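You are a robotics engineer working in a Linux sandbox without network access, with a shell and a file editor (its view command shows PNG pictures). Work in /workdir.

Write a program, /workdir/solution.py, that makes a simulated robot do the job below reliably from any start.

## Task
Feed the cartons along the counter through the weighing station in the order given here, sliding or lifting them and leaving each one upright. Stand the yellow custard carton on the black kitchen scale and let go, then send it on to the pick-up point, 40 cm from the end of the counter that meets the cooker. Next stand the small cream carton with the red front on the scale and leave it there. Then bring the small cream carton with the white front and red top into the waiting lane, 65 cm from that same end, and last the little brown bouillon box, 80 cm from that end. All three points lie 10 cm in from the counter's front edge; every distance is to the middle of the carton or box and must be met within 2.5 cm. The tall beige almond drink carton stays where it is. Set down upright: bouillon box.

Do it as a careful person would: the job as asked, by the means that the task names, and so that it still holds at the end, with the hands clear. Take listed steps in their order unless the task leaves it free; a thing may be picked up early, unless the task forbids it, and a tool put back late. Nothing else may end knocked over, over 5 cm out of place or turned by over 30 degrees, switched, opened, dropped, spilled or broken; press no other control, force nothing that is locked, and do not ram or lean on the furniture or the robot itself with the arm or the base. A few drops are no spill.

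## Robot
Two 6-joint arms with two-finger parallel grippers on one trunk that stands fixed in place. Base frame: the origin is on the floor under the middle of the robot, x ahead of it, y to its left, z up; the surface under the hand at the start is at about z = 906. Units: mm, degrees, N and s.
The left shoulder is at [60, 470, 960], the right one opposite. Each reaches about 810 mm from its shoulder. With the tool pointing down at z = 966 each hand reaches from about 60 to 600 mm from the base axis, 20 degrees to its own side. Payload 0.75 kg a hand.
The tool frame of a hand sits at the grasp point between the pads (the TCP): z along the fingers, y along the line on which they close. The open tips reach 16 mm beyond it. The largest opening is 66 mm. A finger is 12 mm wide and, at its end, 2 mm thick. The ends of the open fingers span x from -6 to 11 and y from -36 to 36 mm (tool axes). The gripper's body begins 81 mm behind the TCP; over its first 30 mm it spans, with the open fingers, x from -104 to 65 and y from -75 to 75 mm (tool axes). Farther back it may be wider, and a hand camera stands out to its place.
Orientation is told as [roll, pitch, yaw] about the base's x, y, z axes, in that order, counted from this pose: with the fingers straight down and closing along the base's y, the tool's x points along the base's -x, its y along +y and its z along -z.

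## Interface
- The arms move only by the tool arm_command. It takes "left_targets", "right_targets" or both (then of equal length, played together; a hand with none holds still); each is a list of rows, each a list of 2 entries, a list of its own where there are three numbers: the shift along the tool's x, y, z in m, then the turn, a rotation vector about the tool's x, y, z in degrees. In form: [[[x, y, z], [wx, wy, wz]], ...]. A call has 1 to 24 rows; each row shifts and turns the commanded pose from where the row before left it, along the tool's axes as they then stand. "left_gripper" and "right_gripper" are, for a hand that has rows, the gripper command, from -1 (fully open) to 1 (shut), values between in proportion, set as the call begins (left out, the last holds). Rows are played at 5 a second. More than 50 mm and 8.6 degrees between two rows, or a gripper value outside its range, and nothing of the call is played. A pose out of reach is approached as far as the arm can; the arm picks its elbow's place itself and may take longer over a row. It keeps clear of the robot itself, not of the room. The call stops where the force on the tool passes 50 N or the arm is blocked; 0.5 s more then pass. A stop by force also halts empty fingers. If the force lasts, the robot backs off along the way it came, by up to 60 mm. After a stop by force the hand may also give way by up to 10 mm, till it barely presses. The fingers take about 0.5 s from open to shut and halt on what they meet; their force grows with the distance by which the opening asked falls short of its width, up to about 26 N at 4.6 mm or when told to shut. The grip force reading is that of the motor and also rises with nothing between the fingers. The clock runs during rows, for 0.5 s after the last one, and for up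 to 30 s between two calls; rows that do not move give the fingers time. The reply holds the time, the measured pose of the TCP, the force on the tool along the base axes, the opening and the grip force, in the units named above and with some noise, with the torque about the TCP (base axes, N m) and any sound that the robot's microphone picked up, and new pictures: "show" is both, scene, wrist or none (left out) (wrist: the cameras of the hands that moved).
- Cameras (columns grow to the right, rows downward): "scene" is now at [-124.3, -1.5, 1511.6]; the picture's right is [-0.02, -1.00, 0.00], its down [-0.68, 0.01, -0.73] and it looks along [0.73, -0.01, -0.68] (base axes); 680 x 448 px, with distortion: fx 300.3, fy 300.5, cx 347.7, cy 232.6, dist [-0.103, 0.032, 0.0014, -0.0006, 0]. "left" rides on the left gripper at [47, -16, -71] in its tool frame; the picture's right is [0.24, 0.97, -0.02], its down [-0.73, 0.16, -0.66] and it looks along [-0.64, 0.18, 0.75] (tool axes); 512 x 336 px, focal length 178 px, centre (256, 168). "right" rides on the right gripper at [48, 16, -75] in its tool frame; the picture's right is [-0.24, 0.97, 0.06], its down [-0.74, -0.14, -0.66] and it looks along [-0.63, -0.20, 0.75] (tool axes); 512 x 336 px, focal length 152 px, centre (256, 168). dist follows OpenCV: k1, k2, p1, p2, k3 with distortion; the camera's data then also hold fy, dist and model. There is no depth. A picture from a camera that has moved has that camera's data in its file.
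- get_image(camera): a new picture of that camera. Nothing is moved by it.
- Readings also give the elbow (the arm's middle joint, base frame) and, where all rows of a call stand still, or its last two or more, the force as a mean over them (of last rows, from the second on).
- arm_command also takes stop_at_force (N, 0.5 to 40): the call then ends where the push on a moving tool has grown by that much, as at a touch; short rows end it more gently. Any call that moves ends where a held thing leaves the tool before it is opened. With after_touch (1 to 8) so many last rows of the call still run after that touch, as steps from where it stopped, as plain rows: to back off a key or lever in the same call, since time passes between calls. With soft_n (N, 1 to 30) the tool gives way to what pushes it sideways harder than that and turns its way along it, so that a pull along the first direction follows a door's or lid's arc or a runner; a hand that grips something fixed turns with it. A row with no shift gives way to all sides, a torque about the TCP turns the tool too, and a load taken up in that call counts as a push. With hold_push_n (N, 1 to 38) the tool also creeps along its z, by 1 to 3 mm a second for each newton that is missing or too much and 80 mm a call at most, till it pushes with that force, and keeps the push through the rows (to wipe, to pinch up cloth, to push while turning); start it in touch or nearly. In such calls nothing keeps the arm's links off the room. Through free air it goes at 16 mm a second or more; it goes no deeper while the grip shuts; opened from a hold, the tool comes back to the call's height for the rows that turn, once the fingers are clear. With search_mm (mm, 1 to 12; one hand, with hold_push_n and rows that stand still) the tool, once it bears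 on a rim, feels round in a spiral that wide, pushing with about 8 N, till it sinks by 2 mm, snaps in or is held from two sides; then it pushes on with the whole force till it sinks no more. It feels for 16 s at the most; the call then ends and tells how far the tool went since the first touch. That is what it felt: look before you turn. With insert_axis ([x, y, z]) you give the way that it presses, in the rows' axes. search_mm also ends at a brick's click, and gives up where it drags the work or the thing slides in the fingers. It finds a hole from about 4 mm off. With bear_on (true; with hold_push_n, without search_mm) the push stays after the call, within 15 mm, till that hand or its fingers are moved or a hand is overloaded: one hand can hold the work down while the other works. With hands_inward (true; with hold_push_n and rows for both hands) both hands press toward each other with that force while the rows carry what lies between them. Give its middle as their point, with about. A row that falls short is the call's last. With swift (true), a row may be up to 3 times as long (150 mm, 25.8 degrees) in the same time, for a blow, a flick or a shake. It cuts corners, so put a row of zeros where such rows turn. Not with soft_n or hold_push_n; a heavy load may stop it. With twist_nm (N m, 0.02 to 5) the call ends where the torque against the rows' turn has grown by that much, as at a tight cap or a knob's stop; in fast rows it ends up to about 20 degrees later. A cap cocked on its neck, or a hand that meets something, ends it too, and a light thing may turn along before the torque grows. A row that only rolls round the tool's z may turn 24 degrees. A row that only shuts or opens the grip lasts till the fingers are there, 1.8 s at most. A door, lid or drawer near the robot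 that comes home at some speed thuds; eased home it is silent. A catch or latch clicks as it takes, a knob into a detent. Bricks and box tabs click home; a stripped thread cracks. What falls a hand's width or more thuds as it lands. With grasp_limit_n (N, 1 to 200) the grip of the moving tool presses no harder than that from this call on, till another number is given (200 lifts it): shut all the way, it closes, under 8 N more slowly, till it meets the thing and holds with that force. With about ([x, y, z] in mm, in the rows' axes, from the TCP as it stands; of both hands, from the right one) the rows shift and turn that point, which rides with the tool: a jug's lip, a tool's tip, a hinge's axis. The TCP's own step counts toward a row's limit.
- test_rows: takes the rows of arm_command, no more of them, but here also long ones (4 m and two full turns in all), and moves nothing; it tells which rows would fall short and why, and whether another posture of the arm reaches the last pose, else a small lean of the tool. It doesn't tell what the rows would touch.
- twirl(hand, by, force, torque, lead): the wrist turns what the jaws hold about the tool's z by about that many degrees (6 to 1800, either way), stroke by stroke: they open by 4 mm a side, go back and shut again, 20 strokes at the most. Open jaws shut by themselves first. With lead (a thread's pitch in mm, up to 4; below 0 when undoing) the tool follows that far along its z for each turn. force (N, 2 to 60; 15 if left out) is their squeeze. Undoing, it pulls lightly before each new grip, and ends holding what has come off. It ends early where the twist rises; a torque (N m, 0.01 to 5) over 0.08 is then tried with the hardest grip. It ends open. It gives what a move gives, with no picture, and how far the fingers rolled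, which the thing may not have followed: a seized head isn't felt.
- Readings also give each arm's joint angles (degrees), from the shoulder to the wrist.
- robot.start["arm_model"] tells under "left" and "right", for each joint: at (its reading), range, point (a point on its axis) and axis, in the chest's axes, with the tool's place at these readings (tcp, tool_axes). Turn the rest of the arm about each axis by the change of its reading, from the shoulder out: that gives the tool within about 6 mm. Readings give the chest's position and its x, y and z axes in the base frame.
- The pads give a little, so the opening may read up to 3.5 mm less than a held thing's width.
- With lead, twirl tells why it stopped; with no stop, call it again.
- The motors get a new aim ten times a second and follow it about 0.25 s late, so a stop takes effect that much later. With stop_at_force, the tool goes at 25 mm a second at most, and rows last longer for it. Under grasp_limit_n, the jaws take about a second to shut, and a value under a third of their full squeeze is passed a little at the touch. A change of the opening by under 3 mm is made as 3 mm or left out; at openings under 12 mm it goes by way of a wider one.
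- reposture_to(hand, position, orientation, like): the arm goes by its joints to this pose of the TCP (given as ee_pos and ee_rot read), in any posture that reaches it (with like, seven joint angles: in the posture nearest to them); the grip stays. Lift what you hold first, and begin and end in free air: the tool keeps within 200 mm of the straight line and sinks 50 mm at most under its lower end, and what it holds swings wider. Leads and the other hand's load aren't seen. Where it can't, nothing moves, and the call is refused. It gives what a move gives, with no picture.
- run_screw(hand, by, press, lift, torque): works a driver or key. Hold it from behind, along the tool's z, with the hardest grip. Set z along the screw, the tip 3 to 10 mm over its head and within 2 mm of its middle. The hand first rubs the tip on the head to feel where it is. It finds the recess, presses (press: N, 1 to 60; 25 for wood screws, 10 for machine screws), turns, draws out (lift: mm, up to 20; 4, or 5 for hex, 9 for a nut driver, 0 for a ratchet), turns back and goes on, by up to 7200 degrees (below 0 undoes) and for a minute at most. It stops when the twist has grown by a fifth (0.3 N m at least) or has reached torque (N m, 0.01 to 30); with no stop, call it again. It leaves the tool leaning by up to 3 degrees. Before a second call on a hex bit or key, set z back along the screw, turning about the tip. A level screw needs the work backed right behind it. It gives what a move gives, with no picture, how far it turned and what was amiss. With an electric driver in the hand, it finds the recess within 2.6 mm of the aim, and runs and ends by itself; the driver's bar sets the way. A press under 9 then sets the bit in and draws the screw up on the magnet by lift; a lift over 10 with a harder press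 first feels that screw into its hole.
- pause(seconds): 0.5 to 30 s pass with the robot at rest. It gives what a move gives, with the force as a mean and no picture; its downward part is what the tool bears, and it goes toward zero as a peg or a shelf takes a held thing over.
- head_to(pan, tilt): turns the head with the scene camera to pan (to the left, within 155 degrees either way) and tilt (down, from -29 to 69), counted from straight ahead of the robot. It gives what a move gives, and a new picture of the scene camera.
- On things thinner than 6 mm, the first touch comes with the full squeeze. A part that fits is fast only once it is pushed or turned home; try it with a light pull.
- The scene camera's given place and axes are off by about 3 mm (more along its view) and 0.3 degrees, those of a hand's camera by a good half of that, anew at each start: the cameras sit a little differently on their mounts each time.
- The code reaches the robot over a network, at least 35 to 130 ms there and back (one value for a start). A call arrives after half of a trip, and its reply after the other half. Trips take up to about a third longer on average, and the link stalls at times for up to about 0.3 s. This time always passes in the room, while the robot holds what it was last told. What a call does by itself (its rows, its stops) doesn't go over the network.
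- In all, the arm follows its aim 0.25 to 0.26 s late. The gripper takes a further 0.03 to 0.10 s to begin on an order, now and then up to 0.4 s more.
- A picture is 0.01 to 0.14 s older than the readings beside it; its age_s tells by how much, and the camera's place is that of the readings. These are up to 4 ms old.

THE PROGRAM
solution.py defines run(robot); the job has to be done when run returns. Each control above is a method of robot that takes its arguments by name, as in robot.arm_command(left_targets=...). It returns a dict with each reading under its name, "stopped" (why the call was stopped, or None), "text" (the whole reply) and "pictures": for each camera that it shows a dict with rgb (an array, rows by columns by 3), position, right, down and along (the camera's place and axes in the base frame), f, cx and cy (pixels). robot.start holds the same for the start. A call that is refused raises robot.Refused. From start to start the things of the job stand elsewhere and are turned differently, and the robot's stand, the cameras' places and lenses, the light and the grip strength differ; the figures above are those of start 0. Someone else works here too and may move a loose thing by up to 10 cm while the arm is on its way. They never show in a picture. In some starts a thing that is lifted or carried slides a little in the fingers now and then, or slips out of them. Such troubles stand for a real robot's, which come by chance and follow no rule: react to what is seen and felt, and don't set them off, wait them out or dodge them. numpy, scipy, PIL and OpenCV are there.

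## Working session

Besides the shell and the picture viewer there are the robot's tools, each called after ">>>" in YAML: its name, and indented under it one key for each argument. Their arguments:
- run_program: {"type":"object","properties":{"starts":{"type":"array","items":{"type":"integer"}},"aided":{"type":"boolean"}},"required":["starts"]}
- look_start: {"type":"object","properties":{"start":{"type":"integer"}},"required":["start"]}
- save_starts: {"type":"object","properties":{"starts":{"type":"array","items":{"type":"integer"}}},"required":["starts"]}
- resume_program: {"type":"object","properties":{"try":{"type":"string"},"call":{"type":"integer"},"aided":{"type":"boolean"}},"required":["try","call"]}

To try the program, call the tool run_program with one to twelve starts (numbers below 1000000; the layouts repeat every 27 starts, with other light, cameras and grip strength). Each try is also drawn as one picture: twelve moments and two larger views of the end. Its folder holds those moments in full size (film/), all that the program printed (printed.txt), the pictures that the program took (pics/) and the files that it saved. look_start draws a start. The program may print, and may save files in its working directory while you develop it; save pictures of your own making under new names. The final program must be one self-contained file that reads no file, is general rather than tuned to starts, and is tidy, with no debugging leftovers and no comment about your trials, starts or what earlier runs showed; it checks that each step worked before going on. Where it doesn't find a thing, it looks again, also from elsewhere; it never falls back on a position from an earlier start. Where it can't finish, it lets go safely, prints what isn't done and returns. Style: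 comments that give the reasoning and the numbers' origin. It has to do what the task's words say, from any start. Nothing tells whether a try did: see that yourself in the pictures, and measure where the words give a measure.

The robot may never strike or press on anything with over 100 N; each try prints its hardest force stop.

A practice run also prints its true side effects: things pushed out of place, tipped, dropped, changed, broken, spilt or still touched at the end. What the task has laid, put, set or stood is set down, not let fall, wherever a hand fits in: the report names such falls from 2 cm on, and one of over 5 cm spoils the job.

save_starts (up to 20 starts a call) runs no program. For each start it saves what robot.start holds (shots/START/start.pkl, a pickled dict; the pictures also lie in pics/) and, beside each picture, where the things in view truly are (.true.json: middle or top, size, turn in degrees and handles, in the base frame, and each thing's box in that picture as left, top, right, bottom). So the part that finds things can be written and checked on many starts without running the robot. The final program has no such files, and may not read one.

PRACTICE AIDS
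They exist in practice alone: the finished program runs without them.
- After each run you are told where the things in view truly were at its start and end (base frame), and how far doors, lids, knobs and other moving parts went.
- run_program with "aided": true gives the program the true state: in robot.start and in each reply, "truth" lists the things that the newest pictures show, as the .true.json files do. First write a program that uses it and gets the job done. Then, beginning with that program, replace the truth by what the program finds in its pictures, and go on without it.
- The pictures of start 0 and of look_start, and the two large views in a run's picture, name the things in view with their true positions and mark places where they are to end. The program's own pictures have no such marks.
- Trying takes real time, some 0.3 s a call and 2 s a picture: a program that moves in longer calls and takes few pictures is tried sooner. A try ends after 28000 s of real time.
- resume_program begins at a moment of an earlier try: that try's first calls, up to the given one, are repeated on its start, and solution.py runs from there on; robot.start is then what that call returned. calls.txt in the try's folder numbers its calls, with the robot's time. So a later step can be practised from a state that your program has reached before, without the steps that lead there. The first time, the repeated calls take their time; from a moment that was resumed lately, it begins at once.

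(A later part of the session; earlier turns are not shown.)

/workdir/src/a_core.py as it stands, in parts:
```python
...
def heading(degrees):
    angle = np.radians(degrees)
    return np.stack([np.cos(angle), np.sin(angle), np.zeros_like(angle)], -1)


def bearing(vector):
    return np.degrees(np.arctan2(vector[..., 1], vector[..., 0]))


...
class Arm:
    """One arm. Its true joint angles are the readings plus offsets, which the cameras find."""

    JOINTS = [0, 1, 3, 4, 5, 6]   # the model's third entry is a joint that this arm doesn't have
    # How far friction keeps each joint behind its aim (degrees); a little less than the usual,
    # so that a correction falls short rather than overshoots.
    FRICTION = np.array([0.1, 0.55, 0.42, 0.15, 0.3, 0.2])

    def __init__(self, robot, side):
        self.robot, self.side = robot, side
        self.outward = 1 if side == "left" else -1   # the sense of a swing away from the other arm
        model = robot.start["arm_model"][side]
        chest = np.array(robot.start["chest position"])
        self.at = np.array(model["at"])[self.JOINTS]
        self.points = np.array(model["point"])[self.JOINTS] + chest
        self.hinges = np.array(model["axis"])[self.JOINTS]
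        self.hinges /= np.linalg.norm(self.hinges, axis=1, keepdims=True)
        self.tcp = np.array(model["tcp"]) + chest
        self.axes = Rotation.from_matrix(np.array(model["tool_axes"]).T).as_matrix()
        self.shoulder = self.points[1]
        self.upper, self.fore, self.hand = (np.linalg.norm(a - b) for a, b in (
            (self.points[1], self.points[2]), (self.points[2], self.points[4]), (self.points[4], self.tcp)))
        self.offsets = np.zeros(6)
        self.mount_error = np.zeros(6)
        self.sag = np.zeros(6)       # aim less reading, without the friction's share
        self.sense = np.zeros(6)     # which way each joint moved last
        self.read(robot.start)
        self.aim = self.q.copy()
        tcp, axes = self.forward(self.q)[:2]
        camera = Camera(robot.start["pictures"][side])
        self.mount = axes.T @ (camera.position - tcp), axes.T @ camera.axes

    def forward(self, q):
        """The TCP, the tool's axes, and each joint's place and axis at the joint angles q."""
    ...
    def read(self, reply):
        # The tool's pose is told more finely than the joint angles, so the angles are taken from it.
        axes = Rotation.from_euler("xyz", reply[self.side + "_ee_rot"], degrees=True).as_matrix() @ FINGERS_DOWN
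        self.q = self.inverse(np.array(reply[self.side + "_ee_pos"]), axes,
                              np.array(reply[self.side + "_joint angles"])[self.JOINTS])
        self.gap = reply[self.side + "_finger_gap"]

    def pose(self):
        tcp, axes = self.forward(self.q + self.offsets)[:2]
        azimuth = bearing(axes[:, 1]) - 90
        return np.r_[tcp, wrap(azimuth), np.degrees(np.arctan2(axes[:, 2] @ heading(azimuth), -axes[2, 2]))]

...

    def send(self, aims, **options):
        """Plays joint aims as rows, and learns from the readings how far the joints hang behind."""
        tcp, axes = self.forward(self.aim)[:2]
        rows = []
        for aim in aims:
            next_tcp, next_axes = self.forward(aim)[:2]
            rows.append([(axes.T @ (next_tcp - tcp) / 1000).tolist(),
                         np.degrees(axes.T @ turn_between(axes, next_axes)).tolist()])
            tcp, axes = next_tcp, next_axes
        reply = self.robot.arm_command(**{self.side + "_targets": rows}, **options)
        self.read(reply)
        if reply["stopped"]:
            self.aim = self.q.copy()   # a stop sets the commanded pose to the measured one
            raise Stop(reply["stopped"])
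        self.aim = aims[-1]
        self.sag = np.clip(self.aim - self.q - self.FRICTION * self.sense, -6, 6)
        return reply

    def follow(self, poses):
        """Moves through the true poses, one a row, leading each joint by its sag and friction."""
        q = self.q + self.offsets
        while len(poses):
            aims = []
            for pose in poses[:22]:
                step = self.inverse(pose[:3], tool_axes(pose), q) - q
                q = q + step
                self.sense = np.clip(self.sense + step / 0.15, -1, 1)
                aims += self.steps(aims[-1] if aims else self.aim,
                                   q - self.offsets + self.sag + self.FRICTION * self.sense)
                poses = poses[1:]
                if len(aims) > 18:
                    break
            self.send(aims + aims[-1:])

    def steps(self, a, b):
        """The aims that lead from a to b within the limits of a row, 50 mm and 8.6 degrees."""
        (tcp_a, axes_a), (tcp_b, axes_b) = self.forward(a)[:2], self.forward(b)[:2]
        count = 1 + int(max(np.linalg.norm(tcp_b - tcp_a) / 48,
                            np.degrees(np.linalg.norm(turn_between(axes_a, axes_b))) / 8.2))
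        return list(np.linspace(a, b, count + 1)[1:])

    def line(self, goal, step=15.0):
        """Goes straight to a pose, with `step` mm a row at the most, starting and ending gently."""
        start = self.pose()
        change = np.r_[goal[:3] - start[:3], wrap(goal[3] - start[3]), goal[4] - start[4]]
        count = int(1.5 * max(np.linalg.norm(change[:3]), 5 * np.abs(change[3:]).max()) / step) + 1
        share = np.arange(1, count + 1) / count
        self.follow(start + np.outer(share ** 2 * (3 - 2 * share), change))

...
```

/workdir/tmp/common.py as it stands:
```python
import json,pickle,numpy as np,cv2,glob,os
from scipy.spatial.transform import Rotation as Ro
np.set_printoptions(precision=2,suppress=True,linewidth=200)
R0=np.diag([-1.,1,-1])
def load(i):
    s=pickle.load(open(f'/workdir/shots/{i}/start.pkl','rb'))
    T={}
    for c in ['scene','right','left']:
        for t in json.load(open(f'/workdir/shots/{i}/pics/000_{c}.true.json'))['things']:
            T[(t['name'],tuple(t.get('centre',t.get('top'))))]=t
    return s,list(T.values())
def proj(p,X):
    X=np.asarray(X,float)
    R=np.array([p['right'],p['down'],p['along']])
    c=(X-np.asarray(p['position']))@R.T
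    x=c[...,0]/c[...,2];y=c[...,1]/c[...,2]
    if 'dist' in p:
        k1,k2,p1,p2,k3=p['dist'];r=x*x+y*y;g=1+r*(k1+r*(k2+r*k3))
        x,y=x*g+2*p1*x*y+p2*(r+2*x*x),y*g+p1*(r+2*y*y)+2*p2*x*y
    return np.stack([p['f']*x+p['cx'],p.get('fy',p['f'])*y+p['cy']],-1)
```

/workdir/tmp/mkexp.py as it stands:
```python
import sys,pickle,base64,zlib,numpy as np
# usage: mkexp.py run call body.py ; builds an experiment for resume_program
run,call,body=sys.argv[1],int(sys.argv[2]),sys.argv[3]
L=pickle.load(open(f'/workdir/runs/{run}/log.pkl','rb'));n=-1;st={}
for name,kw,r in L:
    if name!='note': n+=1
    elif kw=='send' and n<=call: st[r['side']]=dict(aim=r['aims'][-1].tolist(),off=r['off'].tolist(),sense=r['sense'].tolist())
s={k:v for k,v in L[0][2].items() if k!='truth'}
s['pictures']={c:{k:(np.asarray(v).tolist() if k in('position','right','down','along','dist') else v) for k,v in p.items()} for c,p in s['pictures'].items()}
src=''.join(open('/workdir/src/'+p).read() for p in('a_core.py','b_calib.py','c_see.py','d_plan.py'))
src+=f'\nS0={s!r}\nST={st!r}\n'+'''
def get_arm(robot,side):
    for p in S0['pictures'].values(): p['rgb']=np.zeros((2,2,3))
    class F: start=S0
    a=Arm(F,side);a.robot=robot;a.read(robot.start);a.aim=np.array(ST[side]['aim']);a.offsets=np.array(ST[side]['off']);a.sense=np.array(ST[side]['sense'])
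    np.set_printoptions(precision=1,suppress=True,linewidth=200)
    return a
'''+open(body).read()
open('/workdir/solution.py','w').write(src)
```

```bash
cd /workdir && python3 - <<'E'
s=open('src/a_core.py').read()
s=s.replace('''    # How far friction keeps each joint behind its aim (degrees); a little less than the usual,
    # so that a correction falls short rather than overshoots.
    FRICTION = np.array([0.1, 0.55, 0.42, 0.15, 0.3, 0.2])
''','''''')
s=s.replace('''        self.sag = np.zeros(6)       # aim less reading, without the friction's share
''','''        self.load = 0.0              # the weight in the hand, N
        self.sag = np.zeros(6)       # how far the joints hang behind their aims, beyond what `lead` expects
''')
s=s.replace('''    def send(self, aims, **options):''','''    def lead(self, q):
        """How far each aim has to be ahead of its joint, in degrees. The soft joints hang down under the arm and
        its load, by their lever in m, and stick by a friction that grows with both."""
        tcp, _, places, hinges = self.forward(q)
        lever = np.cross(tcp - places, hinges)[:, 2] / 1000
        hang = lever * (np.array([0, 2.4, 0, 0, 0, 0]) + self.load * np.array([0, 0.2, 0.08, 0.5, 0.5, 0]))
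        friction = np.array([0.1, 0.35, 0.32, 0.15, 0.22, 0.15]) + np.abs(lever) * (
            np.array([0, 1.0, 0, 0, 0, 0]) + self.load * np.array([0, 0.025, 0.08, 0, 0, 0]))
        return self.sense * friction - hang

    def send(self, aims, **options):''')
s=s.replace('''        self.sag = np.clip(self.aim - self.q - self.FRICTION * self.sense, -6, 6)''','''        self.sag = np.clip(self.aim - self.q - self.lead(self.q), -1.5, 1.5)''')
s=s.replace('''                aims += self.steps(aims[-1] if aims else self.aim,
                                   q - self.offsets + self.sag + self.FRICTION * self.sense)''','''                aims += self.steps(aims[-1] if aims else self.aim, q - self.offsets + self.sag + self.lead(q))''')
s=s.replace('''        self.aim = self.q.copy()
        tcp, axes = self.forward(self.q)[:2]
''','''        self.aim = self.q.copy()
        self.sag = -self.lead(self.q)   # how far the joints hang behind their aims, beyond what `lead` expects
        tcp, axes = self.forward(self.q)[:2]
''').replace('''        self.sag = np.zeros(6)       # how far the joints hang behind their aims, beyond what `lead` expects
''','')
open('src/a_core.py','w').write(s)
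E
cat > tmp/x1.py <<'E'
def run(robot):
    a=get_arm(robot,'right');a.sag=a.aim-a.q-a.lead(a.q);print('sag',a.sag)
    p=a.pose();out=heading(bearing(p[:3]-a.shoulder));a.load=4.5
    def show(tag,g):
        t=[t for t in robot.get_image(camera='right')['truth'] if t['name']=='custard carton'][0]
        print(tag,'reach',round(np.hypot(*(a.pose()[:2]-a.shoulder[:2]))),'dz',round(a.pose()[2]-p[2],1),'lag',(a.aim-a.q)[1:3],'F',R['right_wrist_force'],t['centre'],t['tilt'],t['foot_top_z'][0])
    s0=a.send
    def send(*x,**k):
        nonlocal R
        R=s0(*x,**k);return R
    R=None;a.send=send
    for d in range(16,113,16):
        g=p.copy();g[:3]-=d*out
        try: a.line(g,4)
        except Stop as e: print('stop',str(e)[:60]);break
        show(d,g)
E
python3 tmp/mkexp.py 012_start2 29 tmp/x1.py
```

```text
(no output)
```

>>> resume_program:
  try: "012_start2"
  call: 29
  aided: true

```text
start 2: the program ran to its end; ended at 125 s after 14 calls; force stops 0; side effects: passata carton is still touched; passata carton/cap is still touched; picture: runs/014_start2/film.png
truly, at the start (base frame, mm): custard carton middle [675.0, -92.0, 980.0], turned -92.0 degrees; kitchen scale pan top [693.0, 78.0, 932.0], turned -82.0 degrees; counter worktop top [632.0, -15.0, 914.0], turned -84.0 degrees; light cream carton middle [675.0, -217.0, 980.0], turned -69.0 degrees; light cream carton middle [646.0, -339.0, 980.0], turned -125.0 degrees; bouillon box middle [547.0, -410.0, 950.0], turned -84.0 degrees; lid middle [646.0, -339.0, 1045.0], turned -125.0 degrees; lid middle [675.0, -217.0, 1045.0], turned -69.0 degrees; lid middle [675.0, -92.0, 1045.0], turned -92.0 degrees; kitchen scale middle [675.0, 76.0, 923.0], turned -82.0 degrees
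truly, at the end (base frame, mm): custard carton middle [582.0, -150.0, 981.0], turned -94.0 degrees; kitchen scale pan top [693.0, 78.0, 932.0], turned -82.0 degrees; counter worktop top [632.0, -15.0, 914.0], turned -84.0 degrees; light cream carton middle [675.0, -217.0, 980.0], turned -69.0 degrees; light cream carton middle [646.0, -339.0, 980.0], turned -125.0 degrees; bouillon box middle [547.0, -410.0, 950.0], turned -84.0 degrees; lid middle [582.0, -152.0, 1045.0], turned -94.0 degrees; lid middle [675.0, -217.0, 1045.0], turned -69.0 degrees; lid middle [646.0, -339.0, 1045.0], turned -125.0 degrees; saucepan lid middle [404.0, 676.0, 1049.0], turned 6.0 degrees; kitchen scale middle [675.0, 76.0, 923.0], turned -82.0 degrees; blender middle [824.0, -303.0, 989.0], turned -114.0 degrees; blender jug middle [813.0, -326.0, 1166.0], turned -114.0 degrees; saucepan middle [487.0, 684.0, 983.0], turned 6.0 degrees; almond drink carton middle [899.0, -113.0, 1015.0], turned -91.0 degrees; lid middle [899.0, -113.0, 1115.0], turned -91.0 degrees
truly, parts that move: blender speed dial turns from 0 (shut) to 120 (open) degrees: 0 at the start, 0 to 0 on the way, 0 at the end
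sag [ 0.   0.9  0.2 -1.6 -0.1  1.3]
16 reach 710 dz -0.5 lag [-2.8  0.6] F [22.0, 17.6, -1.0] [663.0, -101.0, 980.0] 0 914.0
32 reach 693 dz -0.5 lag [-2.7  0.5] F [20.2, 15.5, -3.5] [649.0, -109.0, 980.0] 0 914.0
48 reach 678 dz -0.7 lag [-2.5  0.2] F [17.5, 13.8, -4.1] [635.0, -116.0, 981.0] 1 914.0
64 reach 662 dz -0.9 lag [-2.6  0.5] F [17.4, 13.5, -4.6] [622.0, -124.0, 981.0] 1 914.0
80 reach 645 dz -1.5 lag [-2.6  0.3] F [17.3, 13.3, -6.4] [608.0, -133.0, 981.0] 1 914.0
96 reach 630 dz -1.9 lag [-2.7  0.4] F [16.8, 12.5, -6.9] [595.0, -141.0, 981.0] 1 914.0
112 reach 614 dz -1.8 lag [-2.7  0.1] F [18.3, 9.9, -6.7] [582.0, -150.0, 981.0] 1 913.0
```

```bash
cd /workdir && python3 - <<'E'
s=open('tmp/x1.py').read()
s=s[:s.index('    for d in range')]+'''    for d in range(20,101,20):
        g=p.copy();g[:3]-=d*out;a.load=0;a.sag=np.array([0,.9,.2,0,0,0])
        try:
            a.line(g,4);show(d,g);keep=a.aim.copy();q=a.q.copy()
            for lead in (3,4,5):
                aim=keep.copy();aim[1]=q[1]-lead;aim[2]=q[2]-.7
                a.send([aim]*4);print('    ',lead,round(a.q[1]-q[1],2),end='')
                if a.q[1]-q[1]<-.5: break
            print();a.send([q+[0,.5,.3,0,0,0]]*4)
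        except Stop as e: print('stop',str(e)[:60]);break
'''
open('tmp/x1.py','w').write(s)
E
python3 tmp/mkexp.py 012_start2 29 tmp/x1.py
```

```text
(no output)
```

>>> resume_program:
  try: "012_start2"
  call: 29
  aided: true

```text
start 2: the program crashed; ended at 117 s after 6 calls; force stops 0; side effects: passata carton is still touched; passata carton/cap is still touched; picture: runs/015_start2/film.png
truly, at the start (base frame, mm): custard carton middle [675.0, -92.0, 980.0], turned -92.0 degrees; kitchen scale pan top [693.0, 78.0, 932.0], turned -82.0 degrees; counter worktop top [632.0, -15.0, 914.0], turned -84.0 degrees; light cream carton middle [675.0, -217.0, 980.0], turned -69.0 degrees; light cream carton middle [646.0, -339.0, 980.0], turned -125.0 degrees; bouillon box middle [547.0, -410.0, 950.0], turned -84.0 degrees; lid middle [646.0, -339.0, 1045.0], turned -125.0 degrees; lid middle [675.0, -217.0, 1045.0], turned -69.0 degrees; lid middle [675.0, -92.0, 1045.0], turned -92.0 degrees; kitchen scale middle [675.0, 76.0, 923.0], turned -82.0 degrees
truly, at the end (base frame, mm): custard carton middle [658.0, -102.0, 981.0], turned -93.0 degrees; kitchen scale pan top [693.0, 78.0, 932.0], turned -82.0 degrees; counter worktop top [632.0, -15.0, 914.0], turned -84.0 degrees; light cream carton middle [675.0, -217.0, 980.0], turned -69.0 degrees; light cream carton middle [646.0, -339.0, 980.0], turned -125.0 degrees; bouillon box middle [547.0, -410.0, 950.0], turned -84.0 degrees; lid middle [658.0, -103.0, 1045.0], turned -93.0 degrees; lid middle [675.0, -217.0, 1045.0], turned -69.0 degrees; blender speed dial middle [739.0, -266.0, 998.0], turned to 0.0 degrees (shut 0.0, open 120.0); kitchen scale middle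 [675.0, 76.0, 923.0], turned -82.0 degrees; lid middle [646.0, -339.0, 1045.0], turned -125.0 degrees; almond drink carton middle [899.0, -113.0, 1015.0], turned -91.0 degrees; lid middle [899.0, -113.0, 1115.0], turned -91.0 degrees; saucepan lid middle [404.0, 676.0, 1049.0], turned 6.0 degrees; blender middle [824.0, -303.0, 989.0], turned -114.0 degrees; blender jug middle [813.0, -326.0, 1166.0], turned -114.0 degrees
truly, parts that move: blender speed dial turns from 0 (shut) to 120 (open) degrees: 0 at the start, 0 to 0 on the way, 0 at the end
sag [ 0.   0.9  0.2 -1.6 -0.1  1.3]
20 reach 706 dz -0.2 lag [-1.8  0.4] F [19.4, 16.1, 0.6] [659.0, -102.0, 981.0] 1 914.0
     3 -0.06     4 -0.21     5 -0.2
Traceback (most recent call last):
  File "solution.py", line 883, in run
    print();a.send([q+[0,.5,.3,0,0,0]]*4)
            ~~~~~~^^^^^^^^^^^^^^^^^^^^^^^
  File "solution.py", line 873, in send
    R=s0(*x,**k);return R
  File "solution.py", line 209, in send
    reply = self.robot.arm_command(**{self.side + "_targets": rows}, **options)
Refused: row 1 steps farther than a row can; nothing moved
```

```bash
cd /workdir && sed -i 's/print();a.send(\[q+\[0,.5,.3,0,0,0\]\]\*4)/print();b=q+[0,.5,.3,0,0,0];a.send(a.steps(a.aim,b)+[b]*3)/' tmp/x1.py && python3 tmp/mkexp.py 012_start2 29 tmp/x1.py
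```

```text
(no output)
```

>>> resume_program:
  try: "012_start2"
  call: 29
  aided: true

```text
start 2: the program ran to its end; ended at 145 s after 26 calls; force stops 0; side effects: passata carton is still touched; passata carton/cap is still touched; picture: runs/016_start2/film.png
truly, at the start (base frame, mm): custard carton middle [675.0, -92.0, 980.0], turned -92.0 degrees; kitchen scale pan top [693.0, 78.0, 932.0], turned -82.0 degrees; counter worktop top [632.0, -15.0, 914.0], turned -84.0 degrees; light cream carton middle [675.0, -217.0, 980.0], turned -69.0 degrees; light cream carton middle [646.0, -339.0, 980.0], turned -125.0 degrees; bouillon box middle [547.0, -410.0, 950.0], turned -84.0 degrees; lid middle [646.0, -339.0, 1045.0], turned -125.0 degrees; lid middle [675.0, -217.0, 1045.0], turned -69.0 degrees; lid middle [675.0, -92.0, 1045.0], turned -92.0 degrees; kitchen scale middle [675.0, 76.0, 923.0], turned -82.0 degrees
truly, at the end (base frame, mm): custard carton middle [591.0, -142.0, 981.0], turned -94.0 degrees; kitchen scale pan top [693.0, 78.0, 932.0], turned -82.0 degrees; counter worktop top [632.0, -15.0, 914.0], turned -84.0 degrees; light cream carton middle [675.0, -217.0, 980.0], turned -69.0 degrees; light cream carton middle [646.0, -339.0, 980.0], turned -125.0 degrees; bouillon box middle [547.0, -410.0, 950.0], turned -84.0 degrees; lid middle [591.0, -143.0, 1045.0], turned -93.0 degrees; lid middle [675.0, -217.0, 1045.0], turned -69.0 degrees; blender speed dial middle [739.0, -266.0, 998.0], turned to 0.0 degrees (shut 0.0, open 120.0); lid middle [646.0, -339.0, 1045.0], turned -125.0 degrees; saucepan lid middle [404.0, 676.0, 1049.0], turned 6.0 degrees; kitchen scale middle [675.0, 76.0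, 923.0], turned -82.0 degrees; blender middle [824.0, -303.0, 989.0], turned -114.0 degrees; blender jug middle [813.0, -326.0, 1166.0], turned -114.0 degrees; saucepan middle [487.0, 684.0, 983.0], turned 6.0 degrees; almond drink carton middle [899.0, -113.0, 1015.0], turned -91.0 degrees
truly, parts that move: blender speed dial turns from 0 (shut) to 120 (open) degrees: 0 at the start, 0 to 0 on the way, 0 at the end
sag [ 0.   0.9  0.2 -1.6 -0.1  1.3]
20 reach 706 dz -0.2 lag [-1.8  0.4] F [19.4, 16.1, 0.6] [659.0, -102.0, 981.0] 1 914.0
     3 -0.06     4 -0.21     5 -0.2
40 reach 687 dz -0.3 lag [-2.  1.] F [17.7, 14.3, -2.7] [643.0, -111.0, 981.0] 1 913.0
     3 0.0     4 -0.78
60 reach 666 dz -0.7 lag [-1.9  0.9] F [16.3, 13.3, -3.0] [626.0, -122.0, 981.0] 1 913.0
     3 0.04     4 -0.84
80 reach 647 dz -1.3 lag [-1.8  0.6] F [16.7, 11.7, -3.4] [610.0, -132.0, 981.0] 2 913.0
     3 0.03     4 -0.75
100 reach 627 dz -1.9 lag [-1.9  1. ] F [15.5, 11.7, -4.5] [592.0, -142.0, 981.0] 1 913.0
     3 -0.12     4 -1.04
```

```bash
cd /workdir/tmp && python3 - <<'E'
from common import *
H=lambda d:np.array([np.cos(np.radians(d)),np.sin(np.radians(d))])
for i in range(27):
    s,T=load(i);D={t['name']:t for t in T}
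    if 'kitchen scale pan' not in D: continue
    p=D['kitchen scale pan'];c=np.array(p['top'][:2]);f=lambda v:np.round([v@H(p['yaw']),v@H(p['yaw']+90)]).astype(int)
    b=D.get('kitchen scale tare button')
    if i in(0,4): print(b,D.get('kitchen scale'))
    out=[]
    for sh in([60,-470],[60,470]):
        v=np.array(sh)-c;r=np.linalg.norm(v)
        if 660<r<760: out.append((int(r),f(v/r*(r-660)).tolist()))
    if out: print(i,out,f(np.array(b.get('centre',b.get('top'))[:2])-c) if b else '')
E
```

```text
None None
0 [(707, [34, -34]), (721, [-37, -48])] 
1 [(706, [29, -36])] 
2 [(744, [-54, -65])] 
{'name': 'kitchen scale tare button', 'centre': [471.0, 38.0, 923.0], 'handles': [[471.0, 38.0, 925.0]], 'moves': 'slides', 'axis': [0.0, 0.0, -1.0], 'now': -0.0, 'shut_open': [0.0, 2.0], 'box': [233, 184, 243, 192]} {'name': 'kitchen scale', 'centre': [554.0, 98.0, 913.0], 'size': [170.0, 220.0, 18.0], 'yaw': -86.0, 'tilt': 0, 'foot_top_z': [904.0, 922.0], 'box': [222, 176, 308, 248]}
5 [(695, [26, -24])] [  56 -104]
6 [(678, [8, -16])] 
10 [(727, [50, -45])] [  55 -104]
11 [(674, [11, -10]), (674, [-9, -11])] 
12 [(697, [-16, -34])] [  55 -104]
13 [(688, [-18, -22])] [  55 -104]
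15 [(702, [30, -30]), (706, [-29, -36])] 
16 [(685, [19, -17])] 
17 [(695, [-24, -27])] [  55 -103]
18 [(731, [62, -35]), (669, [-4, -9])] 
20 [(738, [61, -49]), (745, [-40, -76])] 
22 [(731, [40, -59])] [  55 -104]
23 [(684, [10, -22]), (711, [-44, -26])] 
24 [(699, [22, -33])] [  55 -104]
26 [(726, [34, -57])] 
```

```bash
cd /workdir && cat > solution.py <<'E'
def run(robot):
    Z=[[0,0,0],[0,0,0]]
    def go(rows):
        r=robot.arm_command(left_targets=rows);print(r['left_ee_pos'],r['left_ee_rot'],r['stopped'],'|',r['text'][:r['text'].index('time')][:400]);return r
    go([[[0,0,-.025],[0,0,0]]]*5)
    r=go([Z]*3)
    go([[[0,0,.02],[0,0,0]]]*2)
    r=go([Z]*3)
    r=robot.reposture_to(hand='left',position=r['left_ee_pos'],orientation=r['left_ee_rot'],like=r['left_joint angles']);print(r['time'],r['left_ee_pos'],r['left_ee_rot'],r['text'][:200])
    go([Z]*3)
E
```

```text
(no output)
```

>>> run_program:
  starts: [4]
  aided: true

```text
start 4: the program ran to its end; ended at 7 s after 6 calls; force stops 0; side effects: none; picture: runs/017_start4/film.png
truly, at the start (base frame, mm): custard carton middle [514.0, -85.0, 971.0], turned -94.0 degrees; kitchen scale pan top [572.0, 99.0, 922.0], turned -86.0 degrees; counter worktop top [588.0, 27.0, 904.0], turned -84.0 degrees; light cream carton middle [505.0, -179.0, 971.0], turned -133.0 degrees; light cream carton middle [485.0, -331.0, 971.0], turned -26.0 degrees; bouillon box middle [352.0, -394.0, 940.0], turned -84.0 degrees; lid middle [485.0, -331.0, 1035.0], turned -26.0 degrees; lid middle [505.0, -179.0, 1035.0], turned -133.0 degrees; kitchen scale tare button middle [471.0, 38.0, 923.0], slid to -0.0 (shut 0.0, open 2.0); lid middle [514.0, -85.0, 1035.0], turned -94.0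 degrees; blender speed dial middle [617.0, -249.0, 989.0], turned to 0.0 degrees (shut 0.0, open 120.0); kitchen scale middle [554.0, 98.0, 913.0], turned -86.0 degrees; blender jug middle [704.0, -288.0, 1157.0], turned -99.0 degrees; blender lid middle [708.0, -264.0, 1267.0], turned -99.0 degrees; blender middle [708.0, -264.0, 979.0], turned -99.0 degrees
truly, at the end (base frame, mm): custard carton middle [514.0, -85.0, 971.0], turned -94.0 degrees; kitchen scale pan top [572.0, 99.0, 922.0], turned -86.0 degrees; counter worktop top [588.0, 27.0, 904.0], turned -84.0 degrees; light cream carton middle [505.0, -179.0, 971.0], turned -133.0 degrees; light cream carton middle [485.0, -331.0, 971.0], turned -26.0 degrees; bouillon box middle [352.0, -394.0, 940.0], turned -84.0 degrees; lid middle [485.0, -331.0, 1035.0], turned -26.0 degrees; lid middle [505.0, -179.0, 1035.0], turned -133.0 degrees; kitchen scale tare button middle [471.0, 38.0, 923.0], slid to -0.0 (shut 0.0, open 2.0); lid middle [514.0, -85.0, 1035.0], turned -94.0 degrees; kitchen scale middle [554.0, 98.0, 913.0], turned -86.0 degrees; blender speed dial middle [617.0, -249.0, 989.0], turned to 0.0 degrees (shut 0.0, open 120.0); blender jug middle [704.0, -288.0, 1157.0], turned -99.0 degrees; blender lid middle [708.0, -264.0, 1267.0], turned -99.0 degrees; blender middle [708.0, -264.0, 979.0], turned -99.0 degrees; top counter drawer middle [498.0, 315.0, 782.0], slid to 0.0 (shut 0.0, open 475.0)
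truly, parts that move: kitchen scale tare button slides from 0 (shut) to 2 (open) mm: -0 at the start, -0 to -0 on the way, -0 at the end; blender speed dial turns from 0 (shut) to 120 (open) degrees: 0 at the start, 0 to 0 on the way, 0 at the end; top counter drawer slides from 0 (shut) to 475 (open) mm: 0 at the start, 0 to 0 on the way, 0 at the end
[284.9, 51.5, 1135.6] [-0.2, 0.1, 0.0] None | 
[285.0, 51.5, 1135.9] [-0.2, 0.0, 0.0] None | 
[286.9, 47.8, 1080.2] [1.7, 1.0, -0.1] None | 
[286.6, 48.2, 1080.0] [1.7, 1.0, -0.1] None | 
5.2 [286.0, 48.3, 1076.1] [2.1, 1.2, -0.2] time: 5.2
left_ee_pos: [286.0, 48.3, 1076.1]
left_ee_rot: [2.1, 1.2, -0.2]
left_wrist_force: [-6.6, 12.3, -5.9]
left_torque: [-0.2, -0.03, -0.03]
left_finger_gap: 66.0
left_grasp_force: 0.2
left_joint
[286.0, 48.3, 1076.1] [2.1, 1.2, -0.2] None |
```

```bash
cd /workdir && cat > solution.py <<'E'
def run(robot):
    r=robot.arm_command(left_targets=[[[0,0,-.025],[0,0,0]]]*5)
    print([l for l in r['text'].split('\n') if not l.startswith(('left_','right_','chest','head'))],[k for k in r if not k.startswith(('left_','right_'))])
E
```

```text
(no output)
```

>>> run_program:
  starts: [4]
  aided: true

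```text
start 4: the program ran to its end; ended at 1 s after 1 calls; force stops 0; side effects: none; picture: runs/018_start4/film.png
truly, at the start (base frame, mm): custard carton middle [514.0, -85.0, 971.0], turned -94.0 degrees; kitchen scale pan top [572.0, 99.0, 922.0], turned -86.0 degrees; counter worktop top [588.0, 27.0, 904.0], turned -84.0 degrees; light cream carton middle [505.0, -179.0, 971.0], turned -133.0 degrees; light cream carton middle [485.0, -331.0, 971.0], turned -26.0 degrees; bouillon box middle [352.0, -394.0, 940.0], turned -84.0 degrees; lid middle [485.0, -331.0, 1035.0], turned -26.0 degrees; lid middle [505.0, -179.0, 1035.0], turned -133.0 degrees; kitchen scale tare button middle [471.0, 38.0, 923.0], slid to -0.0 (shut 0.0, open 2.0); lid middle [514.0, -85.0, 1035.0], turned -94.0 degrees; blender speed dial middle [617.0, -249.0, 989.0], turned to 0.0 degrees (shut 0.0, open 120.0); kitchen scale middle [554.0, 98.0, 913.0], turned -86.0 degrees; blender jug middle [704.0, -288.0, 1157.0], turned -99.0 degrees; blender lid middle [708.0, -264.0, 1267.0], turned -99.0 degrees; blender middle [708.0, -264.0, 979.0], turned -99.0 degrees
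truly, at the end (base frame, mm): custard carton middle [514.0, -85.0, 971.0], turned -94.0 degrees; kitchen scale pan top [572.0, 99.0, 922.0], turned -86.0 degrees; counter worktop top [588.0, 27.0, 904.0], turned -84.0 degrees; light cream carton middle [505.0, -179.0, 971.0], turned -133.0 degrees; light cream carton middle [485.0, -331.0, 971.0], turned -26.0 degrees; bouillon box middle [352.0, -394.0, 940.0], turned -84.0 degrees; lid middle [485.0, -331.0, 1035.0], turned -26.0 degrees; lid middle [505.0, -179.0, 1035.0], turned -133.0 degrees; kitchen scale tare button middle [471.0, 38.0, 923.0], slid to -0.0 (shut 0.0, open 2.0); lid middle [514.0, -85.0, 1035.0], turned -94.0 degrees; blender speed dial middle [617.0, -249.0, 989.0], turned to 0.0 degrees (shut 0.0, open 120.0); kitchen scale middle [554.0, 98.0, 913.0], turned -86.0 degrees; blender jug middle [704.0, -288.0, 1157.0], turned -99.0 degrees; blender lid middle [708.0, -264.0, 1267.0], turned -99.0 degrees; blender middle [708.0, -264.0, 979.0], turned -99.0 degrees
truly, parts that move: kitchen scale tare button slides from 0 (shut) to 2 (open) mm: -0 at the start, -0 to -0 on the way, -0 at the end; blender speed dial turns from 0 (shut) to 120 (open) degrees: 0 at the start, 0 to 0 on the way, 0 at the end
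['time: 0.8', 'left hand out of reach, approached as far as the arm can: row 1 (row 1: joint 5 at its end (1 is at the shoulder); short by 12.0 mm and 0.0 degrees)', "left joints allow a turn about the tool's z of: [230.0, -110.0]"] ['stopped', 'text', 'time', 'left hand out of reach, approached as far as the arm can', "left joints allow a turn about the tool's z of", 'chest position', 'chest axes', 'head pan, tilt', 'truth', 'pictures']
```

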